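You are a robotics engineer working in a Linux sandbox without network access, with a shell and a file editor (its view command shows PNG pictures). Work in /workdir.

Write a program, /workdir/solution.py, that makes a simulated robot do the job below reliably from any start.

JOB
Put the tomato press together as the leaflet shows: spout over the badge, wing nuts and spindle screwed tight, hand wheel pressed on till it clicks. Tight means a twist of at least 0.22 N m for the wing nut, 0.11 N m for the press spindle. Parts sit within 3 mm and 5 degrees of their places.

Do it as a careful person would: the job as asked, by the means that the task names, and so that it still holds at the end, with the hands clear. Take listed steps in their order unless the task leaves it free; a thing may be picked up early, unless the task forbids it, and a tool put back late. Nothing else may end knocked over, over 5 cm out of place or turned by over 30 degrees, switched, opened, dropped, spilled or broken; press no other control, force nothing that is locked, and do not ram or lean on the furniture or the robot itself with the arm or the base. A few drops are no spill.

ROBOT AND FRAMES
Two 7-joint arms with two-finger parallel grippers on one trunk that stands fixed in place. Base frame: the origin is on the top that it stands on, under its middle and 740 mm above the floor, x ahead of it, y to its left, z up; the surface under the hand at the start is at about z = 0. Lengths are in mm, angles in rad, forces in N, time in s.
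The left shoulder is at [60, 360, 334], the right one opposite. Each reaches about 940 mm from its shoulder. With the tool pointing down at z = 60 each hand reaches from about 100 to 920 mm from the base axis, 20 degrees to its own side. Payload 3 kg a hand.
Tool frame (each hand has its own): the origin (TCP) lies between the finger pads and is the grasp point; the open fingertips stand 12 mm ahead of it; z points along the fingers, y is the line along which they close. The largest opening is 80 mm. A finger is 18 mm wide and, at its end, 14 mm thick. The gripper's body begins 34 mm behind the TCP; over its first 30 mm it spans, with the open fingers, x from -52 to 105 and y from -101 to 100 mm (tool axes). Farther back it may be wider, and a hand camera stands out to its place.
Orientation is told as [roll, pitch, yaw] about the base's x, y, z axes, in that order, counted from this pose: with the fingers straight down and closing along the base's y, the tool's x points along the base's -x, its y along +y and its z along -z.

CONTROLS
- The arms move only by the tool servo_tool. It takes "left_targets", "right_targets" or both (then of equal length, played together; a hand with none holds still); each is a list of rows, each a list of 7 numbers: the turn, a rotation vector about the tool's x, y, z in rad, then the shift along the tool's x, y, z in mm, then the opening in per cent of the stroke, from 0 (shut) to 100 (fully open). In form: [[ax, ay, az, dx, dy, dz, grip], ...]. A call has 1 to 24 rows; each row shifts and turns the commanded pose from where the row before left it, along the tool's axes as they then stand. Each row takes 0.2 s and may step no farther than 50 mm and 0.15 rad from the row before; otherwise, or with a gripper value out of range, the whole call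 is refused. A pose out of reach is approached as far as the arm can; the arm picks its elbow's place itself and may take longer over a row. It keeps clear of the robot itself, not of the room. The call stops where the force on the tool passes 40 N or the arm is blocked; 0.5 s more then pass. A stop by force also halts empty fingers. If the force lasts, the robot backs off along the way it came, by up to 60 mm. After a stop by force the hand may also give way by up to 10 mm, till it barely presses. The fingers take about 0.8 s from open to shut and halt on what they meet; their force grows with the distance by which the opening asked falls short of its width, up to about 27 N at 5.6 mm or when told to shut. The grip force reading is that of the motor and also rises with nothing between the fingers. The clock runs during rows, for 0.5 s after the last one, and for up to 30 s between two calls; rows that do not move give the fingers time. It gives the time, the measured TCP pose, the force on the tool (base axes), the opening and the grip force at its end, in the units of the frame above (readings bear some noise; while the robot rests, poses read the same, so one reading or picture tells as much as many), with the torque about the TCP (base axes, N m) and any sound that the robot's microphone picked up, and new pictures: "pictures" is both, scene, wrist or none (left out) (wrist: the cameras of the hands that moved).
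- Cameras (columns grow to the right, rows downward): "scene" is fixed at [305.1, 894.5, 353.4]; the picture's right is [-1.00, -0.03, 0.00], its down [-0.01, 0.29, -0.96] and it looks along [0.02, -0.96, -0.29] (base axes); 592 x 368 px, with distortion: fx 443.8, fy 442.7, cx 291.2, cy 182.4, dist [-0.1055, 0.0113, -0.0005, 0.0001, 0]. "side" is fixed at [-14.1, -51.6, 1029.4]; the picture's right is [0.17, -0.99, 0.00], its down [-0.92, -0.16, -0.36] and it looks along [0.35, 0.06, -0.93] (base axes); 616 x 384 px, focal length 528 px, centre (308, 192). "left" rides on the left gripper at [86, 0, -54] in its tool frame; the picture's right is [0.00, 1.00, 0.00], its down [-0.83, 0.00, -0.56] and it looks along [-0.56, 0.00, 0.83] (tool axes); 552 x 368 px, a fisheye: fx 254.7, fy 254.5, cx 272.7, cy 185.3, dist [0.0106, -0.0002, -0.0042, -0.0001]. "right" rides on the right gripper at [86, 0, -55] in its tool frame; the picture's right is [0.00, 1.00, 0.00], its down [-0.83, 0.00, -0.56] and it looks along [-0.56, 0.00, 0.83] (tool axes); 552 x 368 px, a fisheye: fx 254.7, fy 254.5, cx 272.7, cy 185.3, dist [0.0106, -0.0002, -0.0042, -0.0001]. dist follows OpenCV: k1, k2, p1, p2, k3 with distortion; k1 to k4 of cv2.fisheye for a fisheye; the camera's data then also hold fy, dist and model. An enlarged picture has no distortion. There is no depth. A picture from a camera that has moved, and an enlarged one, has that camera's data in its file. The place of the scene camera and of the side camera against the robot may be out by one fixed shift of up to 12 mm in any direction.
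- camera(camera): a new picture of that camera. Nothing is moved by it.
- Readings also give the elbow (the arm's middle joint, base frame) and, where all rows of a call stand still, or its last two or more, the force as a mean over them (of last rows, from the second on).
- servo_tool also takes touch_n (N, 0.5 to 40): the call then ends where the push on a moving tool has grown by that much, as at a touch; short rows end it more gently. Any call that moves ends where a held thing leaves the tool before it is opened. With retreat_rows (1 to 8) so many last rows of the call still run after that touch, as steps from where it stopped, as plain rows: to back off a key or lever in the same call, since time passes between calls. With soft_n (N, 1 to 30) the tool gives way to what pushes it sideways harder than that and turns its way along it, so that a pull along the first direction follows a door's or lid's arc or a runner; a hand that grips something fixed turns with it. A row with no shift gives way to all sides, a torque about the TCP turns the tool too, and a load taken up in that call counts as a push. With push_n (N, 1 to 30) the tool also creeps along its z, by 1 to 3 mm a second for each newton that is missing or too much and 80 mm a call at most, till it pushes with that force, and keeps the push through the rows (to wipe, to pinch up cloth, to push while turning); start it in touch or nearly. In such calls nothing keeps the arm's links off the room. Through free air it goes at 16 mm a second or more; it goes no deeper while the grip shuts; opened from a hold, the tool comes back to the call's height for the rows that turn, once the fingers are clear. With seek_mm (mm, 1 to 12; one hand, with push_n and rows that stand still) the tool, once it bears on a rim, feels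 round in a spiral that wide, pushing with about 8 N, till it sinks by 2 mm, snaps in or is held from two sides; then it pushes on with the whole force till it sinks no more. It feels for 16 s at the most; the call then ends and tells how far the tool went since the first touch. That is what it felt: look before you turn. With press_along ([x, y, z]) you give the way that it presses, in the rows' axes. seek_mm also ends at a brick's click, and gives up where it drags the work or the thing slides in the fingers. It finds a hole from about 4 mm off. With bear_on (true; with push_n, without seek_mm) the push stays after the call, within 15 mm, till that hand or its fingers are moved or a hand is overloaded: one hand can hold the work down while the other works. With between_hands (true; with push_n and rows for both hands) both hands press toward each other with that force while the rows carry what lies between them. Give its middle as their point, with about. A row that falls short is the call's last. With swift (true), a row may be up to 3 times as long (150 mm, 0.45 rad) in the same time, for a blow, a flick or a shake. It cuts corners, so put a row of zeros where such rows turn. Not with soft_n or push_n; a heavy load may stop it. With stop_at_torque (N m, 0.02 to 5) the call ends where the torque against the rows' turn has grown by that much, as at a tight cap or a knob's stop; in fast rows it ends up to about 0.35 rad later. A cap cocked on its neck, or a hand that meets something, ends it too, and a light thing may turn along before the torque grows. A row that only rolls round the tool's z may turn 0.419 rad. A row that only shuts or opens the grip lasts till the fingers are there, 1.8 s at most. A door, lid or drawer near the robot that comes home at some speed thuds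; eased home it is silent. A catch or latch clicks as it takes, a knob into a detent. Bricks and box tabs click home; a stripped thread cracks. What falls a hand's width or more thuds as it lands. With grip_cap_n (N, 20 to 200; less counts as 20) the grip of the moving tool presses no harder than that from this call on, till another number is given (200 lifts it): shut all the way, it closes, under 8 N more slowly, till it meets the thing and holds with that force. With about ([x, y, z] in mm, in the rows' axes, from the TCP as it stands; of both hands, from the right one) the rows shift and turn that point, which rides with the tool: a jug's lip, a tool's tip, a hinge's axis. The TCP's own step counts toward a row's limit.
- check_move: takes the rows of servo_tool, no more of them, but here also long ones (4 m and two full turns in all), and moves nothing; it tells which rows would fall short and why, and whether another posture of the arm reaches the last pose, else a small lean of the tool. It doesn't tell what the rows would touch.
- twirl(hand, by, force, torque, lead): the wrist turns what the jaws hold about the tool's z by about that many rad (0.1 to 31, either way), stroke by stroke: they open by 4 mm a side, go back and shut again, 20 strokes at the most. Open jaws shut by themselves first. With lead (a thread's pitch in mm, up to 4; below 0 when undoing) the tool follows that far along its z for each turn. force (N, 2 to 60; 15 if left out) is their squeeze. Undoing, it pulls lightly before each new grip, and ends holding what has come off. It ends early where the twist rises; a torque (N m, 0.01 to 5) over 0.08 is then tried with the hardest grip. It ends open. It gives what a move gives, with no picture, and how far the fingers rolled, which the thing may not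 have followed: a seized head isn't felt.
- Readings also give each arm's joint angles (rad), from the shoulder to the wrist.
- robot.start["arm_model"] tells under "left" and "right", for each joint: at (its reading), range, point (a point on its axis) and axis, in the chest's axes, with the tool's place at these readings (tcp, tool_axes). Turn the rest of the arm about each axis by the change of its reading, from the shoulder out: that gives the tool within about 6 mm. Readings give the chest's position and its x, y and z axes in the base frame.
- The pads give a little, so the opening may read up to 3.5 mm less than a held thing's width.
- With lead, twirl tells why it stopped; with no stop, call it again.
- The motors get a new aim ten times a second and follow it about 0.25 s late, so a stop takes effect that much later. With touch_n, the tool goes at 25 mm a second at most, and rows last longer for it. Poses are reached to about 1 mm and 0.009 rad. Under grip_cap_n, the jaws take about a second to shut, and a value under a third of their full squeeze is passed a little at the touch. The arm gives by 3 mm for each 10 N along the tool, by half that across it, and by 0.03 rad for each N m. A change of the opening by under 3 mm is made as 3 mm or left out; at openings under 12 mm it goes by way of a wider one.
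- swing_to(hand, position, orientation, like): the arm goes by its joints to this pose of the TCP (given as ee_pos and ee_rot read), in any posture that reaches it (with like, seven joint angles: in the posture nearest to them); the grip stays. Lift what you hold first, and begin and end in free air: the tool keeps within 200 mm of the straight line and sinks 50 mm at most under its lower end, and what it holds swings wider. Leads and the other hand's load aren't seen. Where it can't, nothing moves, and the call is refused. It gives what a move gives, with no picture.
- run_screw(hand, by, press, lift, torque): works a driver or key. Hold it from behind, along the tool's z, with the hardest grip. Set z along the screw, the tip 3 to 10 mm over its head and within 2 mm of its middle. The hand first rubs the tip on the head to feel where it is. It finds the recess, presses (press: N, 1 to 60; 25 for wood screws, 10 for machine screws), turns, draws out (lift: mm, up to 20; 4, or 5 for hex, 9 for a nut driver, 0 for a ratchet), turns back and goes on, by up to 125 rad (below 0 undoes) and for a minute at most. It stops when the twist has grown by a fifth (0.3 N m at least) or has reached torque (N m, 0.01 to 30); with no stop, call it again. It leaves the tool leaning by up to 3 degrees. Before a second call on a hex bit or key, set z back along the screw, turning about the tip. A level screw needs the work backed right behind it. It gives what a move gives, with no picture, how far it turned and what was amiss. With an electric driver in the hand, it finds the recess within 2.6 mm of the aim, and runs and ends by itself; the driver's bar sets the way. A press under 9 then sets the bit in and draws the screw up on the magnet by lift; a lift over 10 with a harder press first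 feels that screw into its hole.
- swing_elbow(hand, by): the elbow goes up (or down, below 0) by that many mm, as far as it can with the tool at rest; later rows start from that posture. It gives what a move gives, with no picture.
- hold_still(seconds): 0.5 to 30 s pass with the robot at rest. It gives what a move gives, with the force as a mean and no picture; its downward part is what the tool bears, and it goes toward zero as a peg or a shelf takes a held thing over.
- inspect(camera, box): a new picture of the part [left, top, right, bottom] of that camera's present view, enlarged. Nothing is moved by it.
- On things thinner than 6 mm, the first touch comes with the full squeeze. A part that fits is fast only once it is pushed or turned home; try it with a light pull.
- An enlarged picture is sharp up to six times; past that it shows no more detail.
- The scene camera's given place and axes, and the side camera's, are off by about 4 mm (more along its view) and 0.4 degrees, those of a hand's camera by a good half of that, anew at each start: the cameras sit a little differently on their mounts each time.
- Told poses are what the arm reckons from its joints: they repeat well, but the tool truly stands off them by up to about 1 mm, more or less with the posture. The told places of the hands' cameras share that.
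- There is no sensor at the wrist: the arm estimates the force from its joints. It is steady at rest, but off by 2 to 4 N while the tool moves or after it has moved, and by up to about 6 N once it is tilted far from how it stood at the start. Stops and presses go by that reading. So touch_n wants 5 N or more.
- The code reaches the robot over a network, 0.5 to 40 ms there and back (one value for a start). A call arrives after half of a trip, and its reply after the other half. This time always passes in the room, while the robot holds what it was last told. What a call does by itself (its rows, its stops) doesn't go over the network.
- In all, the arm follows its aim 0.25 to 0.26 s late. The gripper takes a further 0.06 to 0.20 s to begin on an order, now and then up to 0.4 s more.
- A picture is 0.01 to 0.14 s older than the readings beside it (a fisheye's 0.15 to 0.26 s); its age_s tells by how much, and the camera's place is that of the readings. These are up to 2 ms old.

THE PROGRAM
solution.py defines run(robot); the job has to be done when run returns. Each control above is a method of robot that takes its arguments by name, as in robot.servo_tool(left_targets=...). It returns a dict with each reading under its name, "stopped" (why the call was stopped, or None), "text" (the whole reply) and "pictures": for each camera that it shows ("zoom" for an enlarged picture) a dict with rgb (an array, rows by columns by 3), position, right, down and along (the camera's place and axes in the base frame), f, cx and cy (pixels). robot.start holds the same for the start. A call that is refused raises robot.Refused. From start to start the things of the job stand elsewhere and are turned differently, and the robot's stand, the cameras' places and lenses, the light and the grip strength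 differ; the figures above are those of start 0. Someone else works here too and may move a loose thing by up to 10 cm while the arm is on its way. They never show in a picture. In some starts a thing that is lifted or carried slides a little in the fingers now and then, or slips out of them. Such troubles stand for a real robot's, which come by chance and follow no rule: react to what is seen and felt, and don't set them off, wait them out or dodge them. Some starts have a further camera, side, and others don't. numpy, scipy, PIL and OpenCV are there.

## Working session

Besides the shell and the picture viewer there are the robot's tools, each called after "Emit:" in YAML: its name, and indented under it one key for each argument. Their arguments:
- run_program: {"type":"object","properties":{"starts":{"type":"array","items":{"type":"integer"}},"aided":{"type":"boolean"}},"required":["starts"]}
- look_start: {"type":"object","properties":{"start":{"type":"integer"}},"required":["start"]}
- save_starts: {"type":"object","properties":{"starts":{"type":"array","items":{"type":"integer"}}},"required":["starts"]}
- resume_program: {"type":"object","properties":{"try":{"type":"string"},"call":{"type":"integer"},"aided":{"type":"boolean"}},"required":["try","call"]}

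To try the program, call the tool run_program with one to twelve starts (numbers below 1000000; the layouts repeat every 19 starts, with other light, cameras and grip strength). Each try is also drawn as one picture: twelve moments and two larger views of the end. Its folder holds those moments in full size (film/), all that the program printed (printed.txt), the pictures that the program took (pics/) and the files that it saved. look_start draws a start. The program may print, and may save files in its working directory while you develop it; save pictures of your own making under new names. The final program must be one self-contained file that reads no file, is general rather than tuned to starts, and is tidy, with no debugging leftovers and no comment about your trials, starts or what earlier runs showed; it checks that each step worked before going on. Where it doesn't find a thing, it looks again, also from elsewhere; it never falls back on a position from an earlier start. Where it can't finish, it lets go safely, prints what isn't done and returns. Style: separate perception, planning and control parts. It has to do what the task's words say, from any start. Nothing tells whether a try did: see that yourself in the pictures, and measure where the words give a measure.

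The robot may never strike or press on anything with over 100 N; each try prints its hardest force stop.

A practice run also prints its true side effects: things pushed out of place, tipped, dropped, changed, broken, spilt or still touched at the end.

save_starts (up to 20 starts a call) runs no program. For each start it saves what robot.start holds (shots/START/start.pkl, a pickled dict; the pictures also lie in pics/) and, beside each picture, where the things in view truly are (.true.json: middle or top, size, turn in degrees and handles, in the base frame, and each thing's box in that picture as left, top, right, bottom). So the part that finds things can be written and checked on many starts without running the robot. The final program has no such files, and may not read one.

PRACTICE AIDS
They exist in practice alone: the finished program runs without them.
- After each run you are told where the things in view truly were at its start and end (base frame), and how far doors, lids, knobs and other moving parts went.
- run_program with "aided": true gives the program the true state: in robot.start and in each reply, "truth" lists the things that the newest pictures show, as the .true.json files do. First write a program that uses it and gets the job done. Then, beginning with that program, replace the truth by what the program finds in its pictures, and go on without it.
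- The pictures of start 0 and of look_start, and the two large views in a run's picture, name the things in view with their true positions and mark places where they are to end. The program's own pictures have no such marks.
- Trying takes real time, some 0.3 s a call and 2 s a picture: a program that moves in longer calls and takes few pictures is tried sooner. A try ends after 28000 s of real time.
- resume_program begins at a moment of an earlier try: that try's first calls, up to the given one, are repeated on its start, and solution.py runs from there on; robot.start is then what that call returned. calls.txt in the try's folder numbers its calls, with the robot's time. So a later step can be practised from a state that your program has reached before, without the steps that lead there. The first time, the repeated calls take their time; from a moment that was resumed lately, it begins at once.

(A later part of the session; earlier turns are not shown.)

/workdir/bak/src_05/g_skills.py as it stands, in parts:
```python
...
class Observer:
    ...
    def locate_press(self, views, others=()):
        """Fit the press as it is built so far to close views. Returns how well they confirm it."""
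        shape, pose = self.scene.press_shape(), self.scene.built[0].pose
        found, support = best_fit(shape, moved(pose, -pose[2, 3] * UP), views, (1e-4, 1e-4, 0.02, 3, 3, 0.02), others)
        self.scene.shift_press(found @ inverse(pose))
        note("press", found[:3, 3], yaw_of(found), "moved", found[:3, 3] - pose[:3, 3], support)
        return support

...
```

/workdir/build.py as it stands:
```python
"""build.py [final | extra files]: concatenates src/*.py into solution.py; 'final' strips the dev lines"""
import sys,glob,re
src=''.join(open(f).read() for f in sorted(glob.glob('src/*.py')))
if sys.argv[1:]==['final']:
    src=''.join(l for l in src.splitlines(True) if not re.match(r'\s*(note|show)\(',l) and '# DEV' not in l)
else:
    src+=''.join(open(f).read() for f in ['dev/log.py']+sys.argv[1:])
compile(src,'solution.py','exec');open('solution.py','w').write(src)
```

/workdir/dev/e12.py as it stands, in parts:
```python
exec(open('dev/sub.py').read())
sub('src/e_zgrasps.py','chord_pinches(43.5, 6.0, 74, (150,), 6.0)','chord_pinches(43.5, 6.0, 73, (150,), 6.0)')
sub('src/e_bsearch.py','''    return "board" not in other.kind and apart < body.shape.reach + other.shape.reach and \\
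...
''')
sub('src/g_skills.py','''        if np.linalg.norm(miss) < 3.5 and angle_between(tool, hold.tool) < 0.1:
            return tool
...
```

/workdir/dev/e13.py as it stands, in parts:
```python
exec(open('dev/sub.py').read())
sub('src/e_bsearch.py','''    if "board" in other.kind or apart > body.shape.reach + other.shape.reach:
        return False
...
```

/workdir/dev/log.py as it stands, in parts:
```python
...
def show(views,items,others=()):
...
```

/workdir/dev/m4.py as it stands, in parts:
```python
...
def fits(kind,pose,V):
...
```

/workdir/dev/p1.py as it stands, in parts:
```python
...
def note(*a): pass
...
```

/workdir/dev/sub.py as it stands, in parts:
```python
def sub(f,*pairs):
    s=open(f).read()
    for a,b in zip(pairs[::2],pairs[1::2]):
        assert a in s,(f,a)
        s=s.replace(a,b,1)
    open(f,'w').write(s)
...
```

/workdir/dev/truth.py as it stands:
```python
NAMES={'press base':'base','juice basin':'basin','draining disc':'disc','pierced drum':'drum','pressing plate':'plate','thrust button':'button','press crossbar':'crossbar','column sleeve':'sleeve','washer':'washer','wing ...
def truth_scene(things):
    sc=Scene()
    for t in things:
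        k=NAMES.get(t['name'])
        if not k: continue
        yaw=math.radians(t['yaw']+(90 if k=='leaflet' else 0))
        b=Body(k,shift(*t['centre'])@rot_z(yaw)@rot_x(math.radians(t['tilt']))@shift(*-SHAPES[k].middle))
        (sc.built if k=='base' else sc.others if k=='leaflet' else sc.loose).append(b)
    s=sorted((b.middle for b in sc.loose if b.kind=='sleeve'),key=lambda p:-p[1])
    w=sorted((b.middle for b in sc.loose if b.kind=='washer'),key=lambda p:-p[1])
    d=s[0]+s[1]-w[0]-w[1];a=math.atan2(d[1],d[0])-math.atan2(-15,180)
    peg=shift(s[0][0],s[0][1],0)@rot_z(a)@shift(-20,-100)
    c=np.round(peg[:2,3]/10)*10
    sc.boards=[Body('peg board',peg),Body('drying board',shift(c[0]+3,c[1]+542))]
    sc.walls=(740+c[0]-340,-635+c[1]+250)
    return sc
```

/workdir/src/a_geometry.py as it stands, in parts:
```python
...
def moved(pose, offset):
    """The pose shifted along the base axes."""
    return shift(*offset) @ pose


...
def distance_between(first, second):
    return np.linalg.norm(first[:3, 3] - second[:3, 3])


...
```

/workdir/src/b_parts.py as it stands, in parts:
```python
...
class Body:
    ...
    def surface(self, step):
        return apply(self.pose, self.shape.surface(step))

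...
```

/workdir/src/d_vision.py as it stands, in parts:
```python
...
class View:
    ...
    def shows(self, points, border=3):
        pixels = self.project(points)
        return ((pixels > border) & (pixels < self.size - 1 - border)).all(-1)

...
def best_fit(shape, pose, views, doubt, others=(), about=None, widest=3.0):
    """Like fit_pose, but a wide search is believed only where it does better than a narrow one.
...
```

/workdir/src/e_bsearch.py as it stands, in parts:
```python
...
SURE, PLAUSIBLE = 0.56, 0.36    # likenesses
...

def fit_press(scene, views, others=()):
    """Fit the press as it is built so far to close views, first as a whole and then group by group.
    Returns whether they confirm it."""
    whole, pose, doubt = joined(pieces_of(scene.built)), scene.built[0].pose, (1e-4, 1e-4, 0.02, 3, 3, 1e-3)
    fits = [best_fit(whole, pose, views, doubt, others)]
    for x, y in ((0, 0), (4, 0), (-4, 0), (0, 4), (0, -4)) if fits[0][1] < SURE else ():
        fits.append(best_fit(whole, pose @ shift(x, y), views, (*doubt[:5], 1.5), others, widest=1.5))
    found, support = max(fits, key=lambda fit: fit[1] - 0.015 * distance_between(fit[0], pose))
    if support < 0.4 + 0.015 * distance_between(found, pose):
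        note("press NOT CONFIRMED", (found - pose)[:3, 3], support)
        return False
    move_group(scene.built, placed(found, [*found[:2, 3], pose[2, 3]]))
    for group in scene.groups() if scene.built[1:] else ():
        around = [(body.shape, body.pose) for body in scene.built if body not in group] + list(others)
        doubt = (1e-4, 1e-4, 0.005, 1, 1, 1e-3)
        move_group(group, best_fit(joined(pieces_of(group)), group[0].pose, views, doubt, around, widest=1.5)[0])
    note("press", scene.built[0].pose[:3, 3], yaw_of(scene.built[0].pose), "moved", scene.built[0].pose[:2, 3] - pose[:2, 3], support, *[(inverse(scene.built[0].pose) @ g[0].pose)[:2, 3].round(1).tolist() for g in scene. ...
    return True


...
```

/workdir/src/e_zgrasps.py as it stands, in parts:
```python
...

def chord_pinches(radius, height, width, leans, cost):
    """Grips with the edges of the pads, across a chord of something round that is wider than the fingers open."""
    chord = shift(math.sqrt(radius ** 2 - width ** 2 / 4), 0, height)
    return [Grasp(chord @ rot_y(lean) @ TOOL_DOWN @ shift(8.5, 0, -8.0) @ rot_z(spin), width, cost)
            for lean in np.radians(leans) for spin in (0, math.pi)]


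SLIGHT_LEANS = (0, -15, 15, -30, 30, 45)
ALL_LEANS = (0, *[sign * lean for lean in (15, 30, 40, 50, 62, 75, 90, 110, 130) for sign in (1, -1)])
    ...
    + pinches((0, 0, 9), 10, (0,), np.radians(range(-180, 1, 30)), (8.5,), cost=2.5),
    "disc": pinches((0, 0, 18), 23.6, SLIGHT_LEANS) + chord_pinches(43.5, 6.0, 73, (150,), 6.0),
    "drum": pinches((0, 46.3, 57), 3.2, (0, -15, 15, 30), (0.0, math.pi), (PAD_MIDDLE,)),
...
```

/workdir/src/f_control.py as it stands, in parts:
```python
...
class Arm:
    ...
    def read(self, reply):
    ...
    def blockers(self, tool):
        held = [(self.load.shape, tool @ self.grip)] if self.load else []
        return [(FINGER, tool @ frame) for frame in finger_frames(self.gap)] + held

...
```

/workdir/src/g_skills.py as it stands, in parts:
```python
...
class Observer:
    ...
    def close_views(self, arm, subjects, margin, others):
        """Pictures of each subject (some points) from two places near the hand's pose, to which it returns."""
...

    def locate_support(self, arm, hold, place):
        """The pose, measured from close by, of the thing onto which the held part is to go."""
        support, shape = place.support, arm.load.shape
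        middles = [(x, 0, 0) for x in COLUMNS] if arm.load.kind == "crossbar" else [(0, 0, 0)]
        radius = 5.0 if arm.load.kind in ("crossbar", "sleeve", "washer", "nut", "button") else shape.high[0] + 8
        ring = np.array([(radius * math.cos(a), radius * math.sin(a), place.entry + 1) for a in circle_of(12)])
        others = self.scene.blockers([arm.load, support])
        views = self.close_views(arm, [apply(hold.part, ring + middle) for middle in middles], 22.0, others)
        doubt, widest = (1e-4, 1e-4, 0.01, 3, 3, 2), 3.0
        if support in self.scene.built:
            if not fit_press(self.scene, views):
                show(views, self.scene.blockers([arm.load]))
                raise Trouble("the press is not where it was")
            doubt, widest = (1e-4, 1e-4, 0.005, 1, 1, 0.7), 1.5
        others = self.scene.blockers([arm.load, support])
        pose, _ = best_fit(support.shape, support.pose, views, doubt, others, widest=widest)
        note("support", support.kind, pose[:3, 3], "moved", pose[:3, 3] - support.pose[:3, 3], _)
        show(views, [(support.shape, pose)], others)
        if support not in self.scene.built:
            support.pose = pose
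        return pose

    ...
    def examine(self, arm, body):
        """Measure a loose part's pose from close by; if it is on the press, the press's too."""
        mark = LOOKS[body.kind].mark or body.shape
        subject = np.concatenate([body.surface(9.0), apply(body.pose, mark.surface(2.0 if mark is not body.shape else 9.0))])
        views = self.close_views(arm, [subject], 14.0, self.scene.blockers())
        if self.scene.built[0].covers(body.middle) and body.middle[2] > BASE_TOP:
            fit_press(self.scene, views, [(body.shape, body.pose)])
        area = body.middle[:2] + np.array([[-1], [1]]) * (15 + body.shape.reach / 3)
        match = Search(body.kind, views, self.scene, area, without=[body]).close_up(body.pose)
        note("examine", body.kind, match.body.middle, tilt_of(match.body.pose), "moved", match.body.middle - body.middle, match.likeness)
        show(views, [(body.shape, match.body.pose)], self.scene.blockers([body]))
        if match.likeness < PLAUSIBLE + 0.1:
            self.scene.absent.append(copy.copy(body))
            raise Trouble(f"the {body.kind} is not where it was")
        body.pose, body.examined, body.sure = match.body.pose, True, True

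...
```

View /tmp/a.jpg

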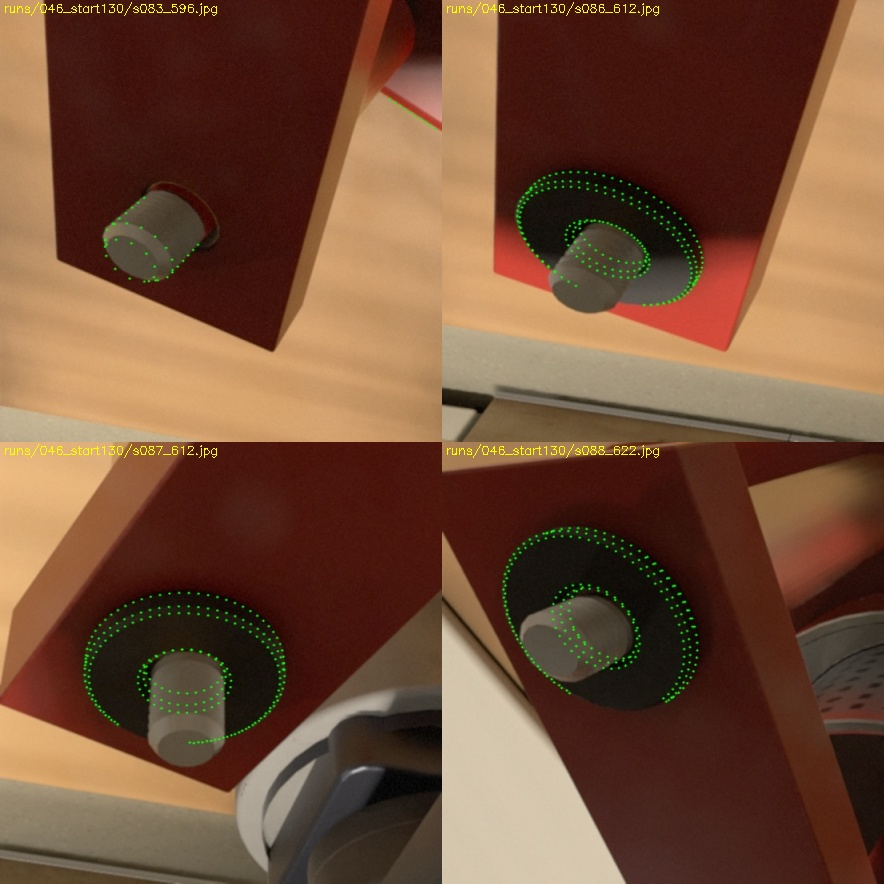

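```bash
cd /workdir && grep -h "\] press " runs/04[356]_start*/log.txt | grep -v NOT | sed 's/\[ */[/g;s/  */ /g' | awk '{for(i=1;i<=NF;i++) if($i=="moved"){gsub(/[][]/,"",$(i+1));gsub(/[][]/,"",$(i+2)); d=sqrt($(i+1)^2+$(i+2)^2); n++; a+=(d>3); b+=($(i+3)<0.56); c+=(d>3||$(i+3)<0.56); e+=($(i+3)<0.5)}} END{print n,a,b,c,e}'
cat > dev/e14.py <<'E'
exec(open('dev/sub.py').read())
import re
s=open('src/e_zgrasps.py').read()
a=s.index('def chord_pinches');b=s.index('SLIGHT_LEANS =')
s=(s[:a]+s[b:]).replace(' + chord_pinches(43.5, 6.0, 73, (150,), 6.0)','')
open('src/e_zgrasps.py','w').write(s)
sub('src/e_bsearch.py','''def fit_press(scene, views, others=()):
    """Fit the press as it is built so far to close views, first as a whole and then group by group.
    Returns whether they confirm it."""
''','''def fit_press(scene, views, others, narrow):
    """Fit the press as it is built so far to close views, first as a whole and then group by group.
    Returns whether they confirm it. Narrow views show too little of it to tell that it has moved."""
''','''if fits[0][1] < SURE else ():
        fits.append(best_fit(whole''','''if fits[0][1] < SURE and not narrow else ():
        fits.append(best_fit(whole''',
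'''    if support < 0.4 + 0.015 * distance_between(found, pose):
        note("press NOT CONFIRMED", (found - pose)[:3, 3], support)
''','''    distance = distance_between(found, pose)
    if (support < 0.53 or distance > 3.0) if narrow else support < 0.4 + 0.01 * distance:
        note("press NOT CONFIRMED", narrow, (found - pose)[:3, 3], support)
''')
sub('src/g_skills.py','''    def locate_support(self, arm, hold, place):''','''    def locate_press(self, arm, views, others=()):
        """Measure the press's pose in these views or, if they leave doubt, in wider ones. Returns whether it shows."""
        if fit_press(self.scene, views, others, narrow=True):
            return True
        whole = np.concatenate([body.surface(12.0) for body in self.scene.built])
        wider = self.close_views(arm, [whole], 5.0, [])
        found = fit_press(self.scene, wider, others, narrow=False)
        show(wider, [(b.shape, b.pose) for b in self.scene.built], self.scene.blockers([arm.load]))
        return fit_press(self.scene, views, others, narrow=True) or found

    def locate_support(self, arm, hold, place):''',
'if not fit_press(self.scene, views):','if not self.locate_press(arm, views):',
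'fit_press(self.scene, views, [(body.shape, body.pose)])','self.locate_press(arm, views, [(body.shape, body.pose)])')
E
python3 dev/e14.py; grep -n "fit_press" src/*.py dev/dry.py dev/p1.py dev/fake.py dev/mc.py; grep -n '"disc"' src/e_zgrasps.py; ls runs/046_start130/d0[89]* runs/046_start130/d10*
```

```text
629 31 41 65 17
src/e_bsearch.py:336:def fit_press(scene, views, others, narrow):
src/g_skills.py:217:        if fit_press(self.scene, views, others, narrow=True):
src/g_skills.py:221:        found = fit_press(self.scene, wider, others, narrow=False)
src/g_skills.py:223:        return fit_press(self.scene, views, others, narrow=True) or found
43:    "disc": pinches((0, 0, 18), 23.6, SLIGHT_LEANS),
68:SAFE_LEANS = {"basin": (0.8, 1.15), "disc": (1.2,), "drum": (0.5,), "plate": (0.7,), "crossbar": (0.6,), "nut": (0.22, 0.44)}
runs/046_start130/d080_578_washer.pkl
runs/046_start130/d082_585_washer.pkl
runs/046_start130/d083_596_base.pkl
runs/046_start130/d085_598_washer.pkl
runs/046_start130/d086_612_washer.pkl
runs/046_start130/d088_622_washer.pkl
runs/046_start130/d090_632_crossbar.pkl
runs/046_start130/d092_641_washer.pkl
runs/046_start130/d094_649_washer.pkl
runs/046_start130/d095_657_washer.pkl
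runs/046_start130/d096_673_washer.pkl
runs/046_start130/d098_680_washer.pkl
runs/046_start130/d099_687_washer.pkl
runs/046_start130/d100_708_crossbar.pkl
runs/046_start130/d102_715_crossbar.pkl
runs/046_start130/d103_727_wheel.pkl
runs/046_start130/d107_777_wheel.pkl
```

```bash
cd /workdir; python3 build.py; timeout 300 python3 dev/dry.py 3 2>&1 | tail -30
```

```text
3 0 ok 37s L>NO L>168 L>157 L>159 L>158 L>285 L>285 L>192 L>204 L>202 L>NO nut:r60> L>217 L>NO nut:r60> L>217 L>108 spin:l90> L>130 spin:r60> L>235 L>244
```

```bash
cd /workdir; cat build.py; cat src/e_bsearch.py
```

```text
"""build.py [final | extra files]: concatenates src/*.py into solution.py; 'final' strips the dev lines"""
import sys,glob,re
src=''.join(open(f).read() for f in sorted(glob.glob('src/*.py')))
if sys.argv[1:]==['final']:
    src=''.join(l for l in src.splitlines(True) if not re.match(r'\s*(note|show)\(',l) and '# DEV' not in l)
else:
    src+=''.join(open(f).read() for f in ['dev/log.py']+sys.argv[1:])
compile(src,'solution.py','exec');open('solution.py','w').write(src)


# ======================================================================================
# Perception II: finding things on the table
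# ======================================================================================

class Look(NamedTuple):
    """How a kind of thing appears: its colour, and how it may lie (tilts about its x axis, in degrees)."""

    tint: str
    tilts: tuple = (0,)
    round: bool = True
    mark: Shape = None      # a small piece of it that tells how it is turned
    turns: int = 1          # in how many ways it looks the same apart from that
    mirrors: bool = False   # whether it takes on the colour of what it stands on


LOOKS = {
    "leaflet": Look("grey", round=False),
    "drying board": Look("grey", round=False),
    "peg board": Look("grey", round=False, mark=Shape(SPINDLE_TUBE), turns=2),
    "base": Look("red", round=False, mark=Shape(BADGE), turns=2),
    "crossbar": Look("red", (0, 13, 26, 90, 180), round=False),
    "basin": Look("grey", (0, 180), mark=Shape(SPOUT), turns=120),
    "drum": Look("grey", (0, 90)),
    "plate": Look("red", (0, 122)),
    "disc": Look("grey", (0, 180, 90)),
    "wheel": Look("grey", (0, 22, 43, 90, 180)),
    "sleeve": Look("grey", (0, 90), mirrors=True),
    "washer": Look("grey", (0, 90)),
    "spindle": Look("grey", (90, 78)),
    "button": Look("brass", (0, 30, 90, 180)),
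    "nut": Look("brass", (0, 85, 125, 180), round=False),
}
SURE, PLAUSIBLE = 0.56, 0.36    # likenesses
TABLE_AREA = np.array([[90.0, -680.0], [740.0, 660.0]])


def grid_over(area, step):
    axes = [np.arange(low, high, step) for low, high in zip(*area)]
    return np.stack(np.meshgrid(*axes, [0.0], indexing="ij"), -1).reshape(-1, 3)


def wood_chroma(views):
    """The colour of the table top, which fills most of these pictures."""
    ground = grid_over([(100, -480), (520, 560)], 10.0)
    chroma = np.concatenate([look_up(view.chroma, view.project(ground[view.shows(ground)])) for view in views])
    return np.median(chroma[chroma[:, 0] > np.percentile(chroma[:, 0], 45)], axis=0)


def facing_points(shape, pose, view, others):
    """Points of the shape's surface that the view shows, apart from those on its outline."""
    points = apply(pose, shape.surface(round(float(min(shape.reach / 7, 3 * np.ptp([shape.low, shape.high], axis=0).min())), 1)))
    points = points[view.shows(points)]
    points = points[hidden_by(shape, pose, points + 30 * unit(points - view.eye), view.eye)]
    for blocker in [*view.blockers, *others]:
        points = points[~hidden_by(*blocker, points, view.eye)]
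    return points


def tint_share(tint, shape, pose, views, others=()):
    values = [view.tint(tint, facing_points(shape, pose, view, others)) for view in views]
    return np.concatenate(values + [[0.0]]).mean()


def badge_contrast(pose, views):
    """How much the base's side differs, at both ends of where the badge would be, from the side beyond them."""
    lines = [(-69.0, 15.0), (-71.0, 15.0), (-70.0, 12.0), (-70.0, 8.0), (-67.5, 15.0)]
    points = apply(pose, [[[[(end * (start + x), y, z) for x in range(0, 12, 2)] for start in (22, 40)]
                           for end in (-1, 1)] for y, z in lines])
    contrasts = [0.0, 0.0]
    for view in views:
        if view.shows(points).all():
            colours = np.log(look_up(view.rgb, view.project(points)).mean(3) + 8)
            steps = colours[:, :, 0] - colours[:, :, 1]
            contrasts.append(math.sqrt(max((steps[:, 0] * steps[:, 1]).sum(1).max(), 0)))
    return np.mean(sorted(contrasts)[-2:])


def turned_by_mark(body, views, others, farthest):
    """The body's pose, turned about its axis so that its mark (spout, badge or tube) is where it shows."""
    look = LOOKS[body.kind]

    def merit(pose):
        if body.kind == "base":
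            return badge_contrast(pose, views)
        blockers = [(body.shape, pose), *others]
        return (confirmed_edges(look.mark, pose, views, blockers, 2.0 if look.turns == 2 else 1.0)[0] - 0.3).sum()

    angles = sorted(wrap(circle_of(look.turns)), key=abs)
    return max((body.pose @ rot_z(a) for a in angles if abs(a) <= farthest), key=merit)


def lying_poses(kind, tilt, spin=0):
    """The poses in which a thing lies on the ground with this tilt, its middle over the origin."""
    shape = SHAPES[kind]
    pose = rot_x(math.radians(tilt)) @ rot_z(math.radians(spin)) @ shift(*-shape.middle)
    pose = moved(pose, -apply(pose, shape.surface(6.0))[:, 2].min() * UP)
    return [pose] if LOOKS[kind].round and tilt % 180 == 0 else [rot_z(yaw) @ pose for yaw in circle_of(32)]


def likely_places(kind, views, places):
    """Those of the places around which the pictures have the colour of this kind of thing."""
    size = np.sort(SHAPES[kind].high - SHAPES[kind].low)
    share = -1.0 if LOOKS[kind].mirrors else 0.3 if size[1] < 80 else 0.45
    around = [(0, 0, 0)] + [(math.cos(a), math.sin(a), 0) for a in circle_of(6)]
    points = places[:, None] + (0.3 if size[1] > 80 else 0.2) * size[1] * np.array(around) + min(size[0] / 2, 12) * UP
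    total, count = np.zeros(len(places)), np.zeros(len(places))
    for view in views:
        shown = view.shows(points[:, 0], 8)
        total[shown] += view.tint(LOOKS[kind].tint, points[shown]).mean(1)
        count[shown] += 1
    return places[(count > 1) & (total > share * count)]


@functools.lru_cache(maxsize=None)
def outline_from(kind, direction, distance):
    """A few points, and their tangents, of the edges that are seen from a place in the thing's frame."""
    shape = SHAPES[kind]
    eye = shape.middle + distance * unit(direction)
    points, tangents = shape.edges(eye, shape.reach / 6)
    seen = np.flatnonzero(~hidden_by(shape, np.eye(4), points, eye))
    seen = seen[::len(seen) // 90 + 1]
    return points[seen], tangents[seen]


def outline_scores(kind, pose, places, view, maps, scale):
    """How well a thing's edges, shifted to each place, meet those of the picture: (sums, counts)."""
    middle = places.mean(0)
    sight = apply(inverse(pose), view.eye - middle) - SHAPES[kind].middle
    points, tangents = outline_from(kind, tuple(np.round(4 * unit(sight))), 450.0)
    points, tangents = apply(pose, points), tangents @ pose[:3, :3].T
    direction = view.project(middle + points + 0.2 * tangents) - view.project(middle + points)
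    layers = np.round(np.arctan2(direction[:, 1], direction[:, 0]) / (math.pi / 8)).astype(np.int32) % 8
    offsets, points = ((p @ view.pose[:3, :3]).T.astype(np.float32) for p in (places - view.eye, points))
    x, y, z = offsets[:, :, None] + points[:, None]
    zoom = np.float32(view.focal * scale) / np.maximum(z, 1)
    columns, rows = ((v * zoom + np.float32(c * scale + 0.5)).astype(np.int32) for v, c in zip((x, y), view.centre))
    inside = (columns > 0) & (rows > 0) & (columns < maps.shape[2]) & (rows < maps.shape[1])
    values = maps.take((layers * maps.shape[1] + rows) * maps.shape[2] + columns, mode="clip")
    return (values * inside).sum(1), inside.sum(1) + 0.15 * len(layers)


def peaks_of(scores, places, apart):
    first = np.argmax(scores)
    far = np.flatnonzero(np.linalg.norm(places - places[first], axis=1) > apart)
    return [first, far[np.argmax(scores[far])]] if len(far) else [first]


class Match(NamedTuple):
    body: Body
    likeness: float     # 0 to 1: the share of its edges and colour that the pictures confirm
    merit: float        # for comparing it with other readings of the same pictures


class Search:
    """Looks for one kind of thing in a set of pictures."""

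    def __init__(self, kind, views, scene, area=TABLE_AREA, carried=(), without=()):
        """carried: shapes, and their poses, that stand on the thing; without: bodies of the scene to leave out of account."""
        self.kind, self.shape, self.views, self.scene, self.area = kind, SHAPES[kind], views, scene, area
        self.tolerance = float(np.clip(self.shape.reach / 11, 1.5, 12.0))
        self.known = scene.bodies(without)
        self.blockers, self.carried, self.maps = scene.blockers(without), carried, {}
        self.least_colour, self.absent = 0.7 if LOOKS[kind].mirrors else 0.2, scene.absent

    def places(self):
        """The places that are worth trying."""
        places = grid_over(self.area, 1.4 * self.tolerance)
        if self.kind in GRASPS:
            places = self.scene.resting_places(places)
        for body in self.scene.others:
            places = places[~body.covers(places)]
        return likely_places(self.kind, self.views, places)

    def tiles(self):
        """The same in groups that are seen from much the same direction."""
        places = self.places()
        tiles = np.unique(places // max(120.0, 2 * self.shape.reach), axis=0, return_inverse=True)[1].ravel()
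        return [places[tiles == k] for k in np.unique(tiles)]

    def trials(self, tilt, tile):
        """The poses with this tilt, each with the places to which it is to be shifted."""
        return [(pose, tile) for pose in lying_poses(self.kind, tilt)]

    def rough_poses(self, tilt, count, near=()):
        """The likeliest poses with this tilt, anywhere or near the given points."""
        found = []
        for tile in self.tiles:
            if len(near):
                tile = tile[np.linalg.norm(tile[:, None, :2] - np.array(near)[:, :2], axis=-1).min(1) < 25]
            seeing = [view for view in self.views if view.shows(tile).sum() > 0.05 * len(tile)]
            for view in set(seeing) - set(self.maps):
                self.maps[view] = view.edge_maps(self.tolerance / view.pixel_size(tile[0]))
            for pose, places in self.trials(tilt, tile) if seeing else ():
                scores = np.divide(*sum(np.array(outline_scores(self.kind, pose, places, v, *self.maps[v])) for v in seeing))
                found += [(scores[k], moved(pose, places[k])) for k in peaks_of(scores, places, self.shape.reach)]
        kept = []
        for _, pose in sorted(found, key=lambda item: -item[0]):
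            rivals = [p for p in kept if np.linalg.norm(apply(p - pose, self.shape.middle)) < self.shape.reach]
            if len(kept) < count and len(rivals) < 2 and all(np.abs(p - pose)[:3, :3].max() > 0.6 for p in rivals):
                kept.append(pose)
        return kept

    def surroundings(self, pose):
        middle = apply(pose, self.shape.middle)
        return ([view for view in self.views if view.shows(middle, -0.6 * self.shape.reach / view.pixel_size(middle))],
                [b for b in self.blockers if np.linalg.norm(apply(b[1], b[0].middle) - middle) < 250]
                + [(shape, pose @ seat) for shape, seat in self.carried])

    def refined(self, pose, widest=None, level=None):
        """The best match near this pose. A thing that starts out level stays so."""
        views, others = self.surroundings(pose)
        level = abs(pose[2, 2]) > 0.99999 if level is None else level
        doubt = (1e-4, 1e-4, 0.3, 20, 20, 1.5) if level else (0.25, 0.25, 0.3, 6, 6, 3)
        spreads = [s for s in (8.0, 4.0, 2.0) if s < (widest or 1.4 * self.tolerance)] + [1.0, 0.5]
        body = Body(self.kind, fit_pose(self.shape, pose, views, spreads, doubt, others))
        edges, normals = confirmed_edges(self.shape, body.pose, views, others)
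        colour = min(1.0, self.least_colour + tint_share(LOOKS[self.kind].tint, self.shape, body.pose, views, others) / 0.8)
        likeness = colour * min(edges.sum() / (len(edges) + 8), 1.5 * weakest_support(edges, normals))
        likeness *= 0.8 ** sum(other.kind == self.kind and overlap(body, other) for other in self.absent)
        points = body.surface(6.0)
        if self.kind in GRASPS:
            sunk = (np.minimum(self.scene.ground(points, 4.0), BASE_TOP) - points[:, 2]).max()
            likeness *= 1 - 0.06 * np.clip(sunk - 5, 0, 8)
        body.sure = likeness > SURE
        clearance = abs((points[:, 2] - self.scene.ground(points)).min())
        merit = likeness + 0.1 * math.log(1 + len(edges) / max(len(views), 1)) + 0.04 * level
        return Match(body, likeness, merit - (0 if level else 0.025 * np.clip(clearance - 1.5, 0, 4)))

    def polished(self, match, turn_doubt=math.pi):
        """The match, or a better one right beside it."""
        body = match.body
        if LOOKS[self.kind].mark:
            match = self.refined(turned_by_mark(body, *self.surroundings(body.pose), turn_doubt), 1.5)
        starts = [moved(match.body.pose, 3 * np.array([math.cos(a), math.sin(a), 0])) for a in circle_of(4)]
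        if self.kind == "nut":
            starts += [match.body.pose @ rot_z(roll) for roll in (-NUT_ROLL, NUT_ROLL)]
        matches = [match] + [self.refined(pose, 1.5) for pose in starts]
        if self.kind in GRASPS:
            matches.append(self.refined(match.body.pose, 2.5, level=False))
        return max(matches, key=lambda m: m.merit)

    def distinct(self, matches):
        kept = []
        for match in sorted(matches, key=lambda m: -m.merit):
            if not any(overlap(match.body, other) for other in self.known + [m.body for m in kept]) \
                    and not any(pierced(match.body, other) for other in self.scene.loose if other in self.known):
                kept.append(match)
        return kept

    def best(self, count, hints=()):
        """Up to so many bodies. If the hints are borne out, no other pose is tried."""
        matches = [self.refined(pose) for pose in hints]
        if sum(m.body.sure for m in self.distinct(matches)[:count]) == count:
            return [m.body for m in self.distinct(matches)[:count]]
        for tilt in LOOKS[self.kind].tilts:
            sure = [m.body.middle for m in self.distinct(matches) if m.body.sure]
            poses = self.rough_poses(tilt, 2 * count + 1) if len(sure) < count else self.rough_poses(tilt, 2 * count, sure)
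            matches += [self.refined(pose) for pose in poses]
        matches = self.distinct(matches)
        matches[:count] = [self.polished(m) for m in matches[:count]]
        note(self.kind, [(round(m.likeness, 2), m.body.middle.round(), round(math.degrees(tilt_of(m.body.pose)))) for m in matches[:count + 1]])
        return [m.body for m in matches[:count] if m.likeness > PLAUSIBLE]

    def mark_shows(self, match):
        mark, pose = LOOKS[self.kind].mark, match.body.pose
        return not mark or edge_support(mark, pose, self.views, [(self.shape, pose), *self.blockers], 0.7) > 0.5

    def close_up(self, pose):
        """The best match in close views of a thing that should lie at this pose. Colour counts for
        little here, as polished parts mirror what is around them."""
        self.least_colour, self.absent = 0.7, []
        match = self.polished(max((self.refined(pose, widest) for widest in (1.5, 5.0)), key=lambda m: m.merit), 0.25)
        if match.likeness < 0.7 or not self.mark_shows(match):
            poses = [pose for tilt in LOOKS[self.kind].tilts for pose in self.rough_poses(tilt, 3)]
            match = self.polished(max([match] + [self.refined(pose) for pose in poses], key=lambda m: m.merit))
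        return match if self.mark_shows(match) else match._replace(likeness=0.0)


class FallenSearch(Search):
    """Looks for a part that has come to rest on or against other things, at any slant."""

    def reliefs(self):
        """What it may have fallen onto: everything, or only what is lower than the crossbar."""
        low = [body for body in self.known if body.pose[2, 3] < 120]
        return [HeightMap(self.known)] + [HeightMap(low)] * (len(low) < len(self.known))

    def places(self):
        places = grid_over(self.area, 1.4 * self.tolerance)
        highest = self.reliefs[0].height(places, round(self.shape.reach))
        lowest = self.reliefs[-1].height(places, 0)
        levels = [places[(highest > 0) & (lowest - 8 < z) & (z < highest + self.shape.reach)] + z * UP
                  for z in np.arange(0, 170, 4 * self.tolerance)]
        places = np.concatenate([likely_places(self.kind, self.views, level) for level in levels if len(level)] + [places[:0]])
        return places[np.unique(places[:, :2], axis=0, return_index=True)[1]]

    def trials(self, tilt, tile):
        spins = (0,) if LOOKS[self.kind].round or tilt % 180 == 0 else (0, 45, 90, 135)
        outline = self.shape.middle + 0.9 * (self.shape.surface(min(round(self.shape.reach / 4), 9)) - self.shape.middle)
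        for pose in (pose for spin in spins for pose in lying_poses(self.kind, tilt, spin)):
            points = apply(pose, outline).astype(np.float32)
            under, places = tile.astype(np.float32)[:, None] + points, []
            for relief in self.reliefs:
                heights = relief.height(under, 0)
                uneven = relief.height(under[:, ::3], 6).max(1) > heights.min(1) + 2.5
                places.append(np.c_[tile[:, :2], np.maximum((heights - points[:, 2]).max(1), heights.min(1))][uneven])
            places = np.unique(np.concatenate(places), axis=0)
            if len(places):
                yield pose, places

    def hints(self):
        """The likeliest poses."""
        return [pose for tilt in range(0, 91 if self.kind in TWO_ENDED else 181, 15) for pose in self.rough_poses(tilt, 4)]


def overlap(body, other):
    """Whether two bodies claim the same place."""
    apart = np.linalg.norm(body.middle - other.middle)
    if "board" in body.kind:
        return other.shape.reach > 160 and other.covers(body.surface(12.0)).mean() > 0.1
    if body.kind == other.kind:
        return apart < 0.8 * np.sort(body.shape.high - body.shape.low)[1]
    return "board" not in other.kind and apart < body.shape.reach + other.shape.reach and \
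        other.shape.contains(apply(inverse(other.pose), body.surface(6.0)), 1.0).mean() > 0.15


def pierced(body, other):
    """Whether a piece of the other body reaches deep into this one."""
    return np.linalg.norm(body.middle - other.middle) < body.shape.reach + other.shape.reach and \
        body.shape.contains(apply(inverse(body.pose), other.surface(3.0)), 3.0).sum() > 40


def fit_press(scene, views, others, narrow):
    """Fit the press as it is built so far to close views, first as a whole and then group by group.
    Returns whether they confirm it. Narrow views show too little of it to tell that it has moved."""
    whole, pose, doubt = joined(pieces_of(scene.built)), scene.built[0].pose, (1e-4, 1e-4, 0.02, 3, 3, 1e-3)
    fits = [best_fit(whole, pose, views, doubt, others)]
    for x, y in ((0, 0), (4, 0), (-4, 0), (0, 4), (0, -4)) if fits[0][1] < SURE and not narrow else ():
        fits.append(best_fit(whole, pose @ shift(x, y), views, (*doubt[:5], 1.5), others, widest=1.5))
    found, support = max(fits, key=lambda fit: fit[1] - 0.015 * distance_between(fit[0], pose))
    distance = distance_between(found, pose)
    if (support < 0.53 or distance > 3.0) if narrow else support < 0.4 + 0.01 * distance:
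        note("press NOT CONFIRMED", narrow, (found - pose)[:3, 3], support)
        return False
    move_group(scene.built, placed(found, [*found[:2, 3], pose[2, 3]]))
    for group in scene.groups() if scene.built[1:] else ():
        around = [(body.shape, body.pose) for body in scene.built if body not in group] + list(others)
        doubt = (1e-4, 1e-4, 0.005, 1, 1, 1e-3)
        move_group(group, best_fit(joined(pieces_of(group)), group[0].pose, views, doubt, around, widest=1.5)[0])
    note("press", scene.built[0].pose[:3, 3], yaw_of(scene.built[0].pose), "moved", scene.built[0].pose[:2, 3] - pose[:2, 3], support, *[(inverse(scene.built[0].pose) @ g[0].pose)[:2, 3].round(1).tolist() for g in scene.groups()[1:]])
    return True


def table_edge(views, axis, distances, span):
    """Where the wood ends along a base axis: that of the distances at which it gives way to grey."""
    steps = []
    for view in views:
        points = np.zeros((len(distances), len(span), 3))
        points[..., axis], points[..., 1 - axis] = distances[:, None], span
        grey = np.where(view.shows(points), look_up(view.chroma, view.project(points))[..., 0], np.nan)
        steps.append(grey[:-6] - grey[6:])
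    steps = np.concatenate(steps, 1)
    seen = np.isfinite(steps).sum(1)
    drop = np.clip(np.nan_to_num(steps), -0.2, 0.2).sum(1) / (seen + 20)
    note("edge", axis, distances[3 + np.argmax(drop)], drop.max())
    return distances[3 + np.argmax(drop)] if drop.max() > 0.03 else None


def usual_poses(kind, scene):
    """Where parts of this kind are kept when they are on their pegs."""
    pegs = {"sleeve": (SLEEVE_PEGS, BOARD_TOP), "washer": (WASHER_PEGS, WASHER_PEG_TOP)}
    frames, height = pegs.get(kind, ((), 0))
    return [moved(peg, height * UP) for peg in scene.pegs(frames)]


def read_walls(scene, views):
    front = table_edge(views, 0, np.arange(620, 1000, 2.0), np.arange(-500, 600, 10.0))
    side = table_edge(views, 1, np.arange(-470, -900, -2.0), np.arange(100, 680, 10.0))
    scene.walls = (front - 3 if front else scene.walls[0], side + 3 if side else scene.walls[1])


def missing_kinds(scene, kinds, sure):
    """Those of the kinds of which fewer parts are known than the steps to come need."""
    needed, known = [fit.kind for fit in scene.steps_left()], [body.kind for body in scene.loose if body.sure or not sure]
    return {kind for kind in kinds if known.count(kind) < needed.count(kind)}


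def read_table(scene, views, wide_views, held=None, fallen=(), spots=()):
    """Bring the scene up to date from pictures of the whole table. Returns whether they show the press.
    Parts of the fallen kinds may lie at any slant around the given spots."""
    before, scene.loose = [body for body in scene.loose if body is not held], []
    present = [body.kind for body in scene.built + [held] if body]
    known, scene.others = scene.others, []
    seen = Search("leaflet", views + wide_views, scene).best(1, [body.pose for body in known])
    scene.others = [body for body in seen if body.sure or not known] or known
    boards, scene.boards = scene.boards, []
    for kind in ("drying board", "peg board"):
        known = [board for board in boards if board.kind == kind]
        scene.boards += Search(kind, views, scene).best(1, [board.pose for board in known]) or known
    press, scene.built = scene.built, []
    found = Search("base", views, scene, carried=pieces_of(press)[1:]).best(1, [base.pose for base in press[:1]])
    if press:
        for base in found:
            base.pose = base.pose @ rot_z(math.pi * (base.pose[:2, 0] @ press[0].pose[:2, 0] < 0))
    else:
        found = [base for base in found if badge_contrast(base.pose, views) > 0.6]
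    for body in scene.boards + found:
        body.pose = moved(body.pose, -body.pose[2, 3] * UP)
    scene.built = press or found
    if found:
        move_group(scene.built, found[0].pose)
    for kind in LOOKS:
        count = sum(fit.kind == kind for fit in LEAFLET_STEPS) - present.count(kind)
        if kind in GRASPS and count:
            hints = [body.pose for body in before if body.kind == kind] + usual_poses(kind, scene)
            for spot in spots if kind in fallen else ():
                area = np.clip(spot[:2] + np.array([[-180], [180]]), *TABLE_AREA)
                hints += FallenSearch(kind, views, scene, area).hints()
            scene.loose += Search(kind, views, scene).best(count, hints)
    for body in scene.loose:
        scene.set_down(body)
    scene.loose += [held] if held else []
    return bool(found)
```

```bash
cd /workdir; python3 build.py final; wc solution.py; awk 'length>125' solution.py | wc -l; awk 'length>125 {print FILENAME":"FNR": "length}' solution.py | head -20; grep -n "DEV\|note(\|show(" solution.py; grep -n "def locate_press" -B3 -A45 solution.py; grep -n "locate_press\|fit_press" solution.py
```

```text
  3195  19274 161858 solution.py
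5
solution.py:1047: 129
solution.py:1154: 126
solution.py:1290: 127
solution.py:1666: 126
solution.py:2000: 127
2630-                arm.go(*ways[k][1::-1])
2631-        return views
2632-
2633:    def locate_press(self, arm, views, others=()):
2634-        """Measure the press's pose in these views or, if they leave doubt, in wider ones. Returns whether it shows."""
2635-        if fit_press(self.scene, views, others, narrow=True):
2636-            return True
2637-        whole = np.concatenate([body.surface(12.0) for body in self.scene.built])
2638-        wider = self.close_views(arm, [whole], 5.0, [])
2639-        found = fit_press(self.scene, wider, others, narrow=False)
2640-        return fit_press(self.scene, views, others, narrow=True) or found
2641-
2642-    def locate_support(self, arm, hold, place):
2643-        """The pose, measured from close by, of the thing onto which the held part is to go."""
2644-        support, shape = place.support, arm.load.shape
2645-        middles = [(x, 0, 0) for x in COLUMNS] if arm.load.kind == "crossbar" else [(0, 0, 0)]
2646-        radius = 5.0 if arm.load.kind in ("crossbar", "sleeve", "washer", "nut", "button") else shape.high[0] + 8
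2647-        ring = np.array([(radius * math.cos(a), radius * math.sin(a), place.entry + 1) for a in circle_of(12)])
2648-        others = self.scene.blockers([arm.load, support])
2649-        views = self.close_views(arm, [apply(hold.part, ring + middle) for middle in middles], 22.0, others)
2650-        doubt, widest = (1e-4, 1e-4, 0.01, 3, 3, 2), 3.0
2651-        if support in self.scene.built:
2652-            if not self.locate_press(arm, views):
2653-                raise Trouble("the press is not where it was")
2654-            doubt, widest = (1e-4, 1e-4, 0.005, 1, 1, 0.7), 1.5
2655-        others = self.scene.blockers([arm.load, support])
2656-        pose, _ = best_fit(support.shape, support.pose, views, doubt, others, widest=widest)
2657-        if support not in self.scene.built:
2658-            support.pose = pose
2659-        return pose
2660-
2661-    def go_above(self, body):
2662-        """The arm whose camera looks down on a part from close by. If none does, one is brought there."""
2663-        arm = self.rig.working_arm()
2664-        if arm.pose[2, 2] < -0.8 and np.linalg.norm(arm.pose[:3, 3] - body.middle) < 160 or self.rig.holder():
2665-            return arm
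2666-        spaces = self.rig.working_spaces([])
2667-        for height, x, side in itertools.product((190, 270), (50, -50, 110), (arm.side, self.rig.other(arm).side)):
2668-            looker = self.rig.arms[side]
2669-            joints = spaces[side].lookout(body.middle + (x, 0, height), body.middle, looker.joints, looker.points())
2670-            if joints is not None:
2671-                self.rig.travel(self.rig.take_turn(side), joints)
2672-                return looker
2673-        return arm
2674-
2675-    def examine(self, arm, body):
2676-        """Measure a loose part's pose from close by; if it is on the press, the press's too."""
2677-        mark = LOOKS[body.kind].mark or body.shape
2678-        subject = np.concatenate([body.surface(9.0), apply(body.pose, mark.surface(2.0 if mark is not body.shape else 9.0))])
1329:def fit_press(scene, views, others, narrow):
2633:    def locate_press(self, arm, views, others=()):
2635:        if fit_press(self.scene, views, others, narrow=True):
2639:        found = fit_press(self.scene, wider, others, narrow=False)
2640:        return fit_press(self.scene, views, others, narrow=True) or found
2652:            if not self.locate_press(arm, views):
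2681:            self.locate_press(arm, views, [(body.shape, body.pose)])
```

```bash
cd /workdir; cat > dev/lint.py <<'E'
import ast,sys,builtins,re
src=open('solution.py').read(); t=ast.parse(src)
import symtable
top=symtable.symtable(src,'s','exec')
g={s.get_name() for s in top.get_symbols() if s.is_assigned() or s.is_imported() or s.is_namespace()}
def walk(tb):
    for s in tb.get_symbols():
        if s.is_global() and s.is_referenced() and s.get_name() not in g and not hasattr(builtins,s.get_name()): print('UNDEF',tb.get_name(),s.get_name())
    for c in tb.get_children(): walk(c)
walk(top)
# unused names
words=re.findall(r'[A-Za-z_]\w*',src)
import collections; c=collections.Counter(words)
for n in ast.walk(t):
    if isinstance(n,(ast.FunctionDef,ast.ClassDef)) and c[n.name]==1: print('UNUSED def',n.name)
for n in g:
    if c[n]==1: print('UNUSED global',n)
for f in ast.walk(t):
    if isinstance(f,ast.FunctionDef):
        st=collections.Counter(); ld=set()
        for n in ast.walk(f):
            if isinstance(n,ast.Name):
                (ld.add(n.id) if isinstance(n.ctx,ast.Load) else st.update([n.id]))
        for v in st:
            if v not in ld and v!='_': print('UNUSED local',f.name,v)
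        for a in f.args.args:
            if a.arg not in ld and a.arg not in('self','_'): print('UNUSED arg',f.name,a.arg)
attrs=collections.Counter(n.attr for n in ast.walk(t) if isinstance(n,ast.Attribute) and isinstance(n.ctx,ast.Load))
for n in ast.walk(t):
    if isinstance(n,ast.Attribute) and isinstance(n.ctx,ast.Store) and not attrs[n.attr]: print('UNREAD attr',n.attr,n.lineno)
E
python3 dev/lint.py
```

```text
UNUSED def run
UNUSED def rays
UNUSED global run
UNUSED global LEVEL
UNUSED arg edges eye
UNUSED local ball_height columns
UNUSED local measure_grip support
UNREAD attr force 2250
```

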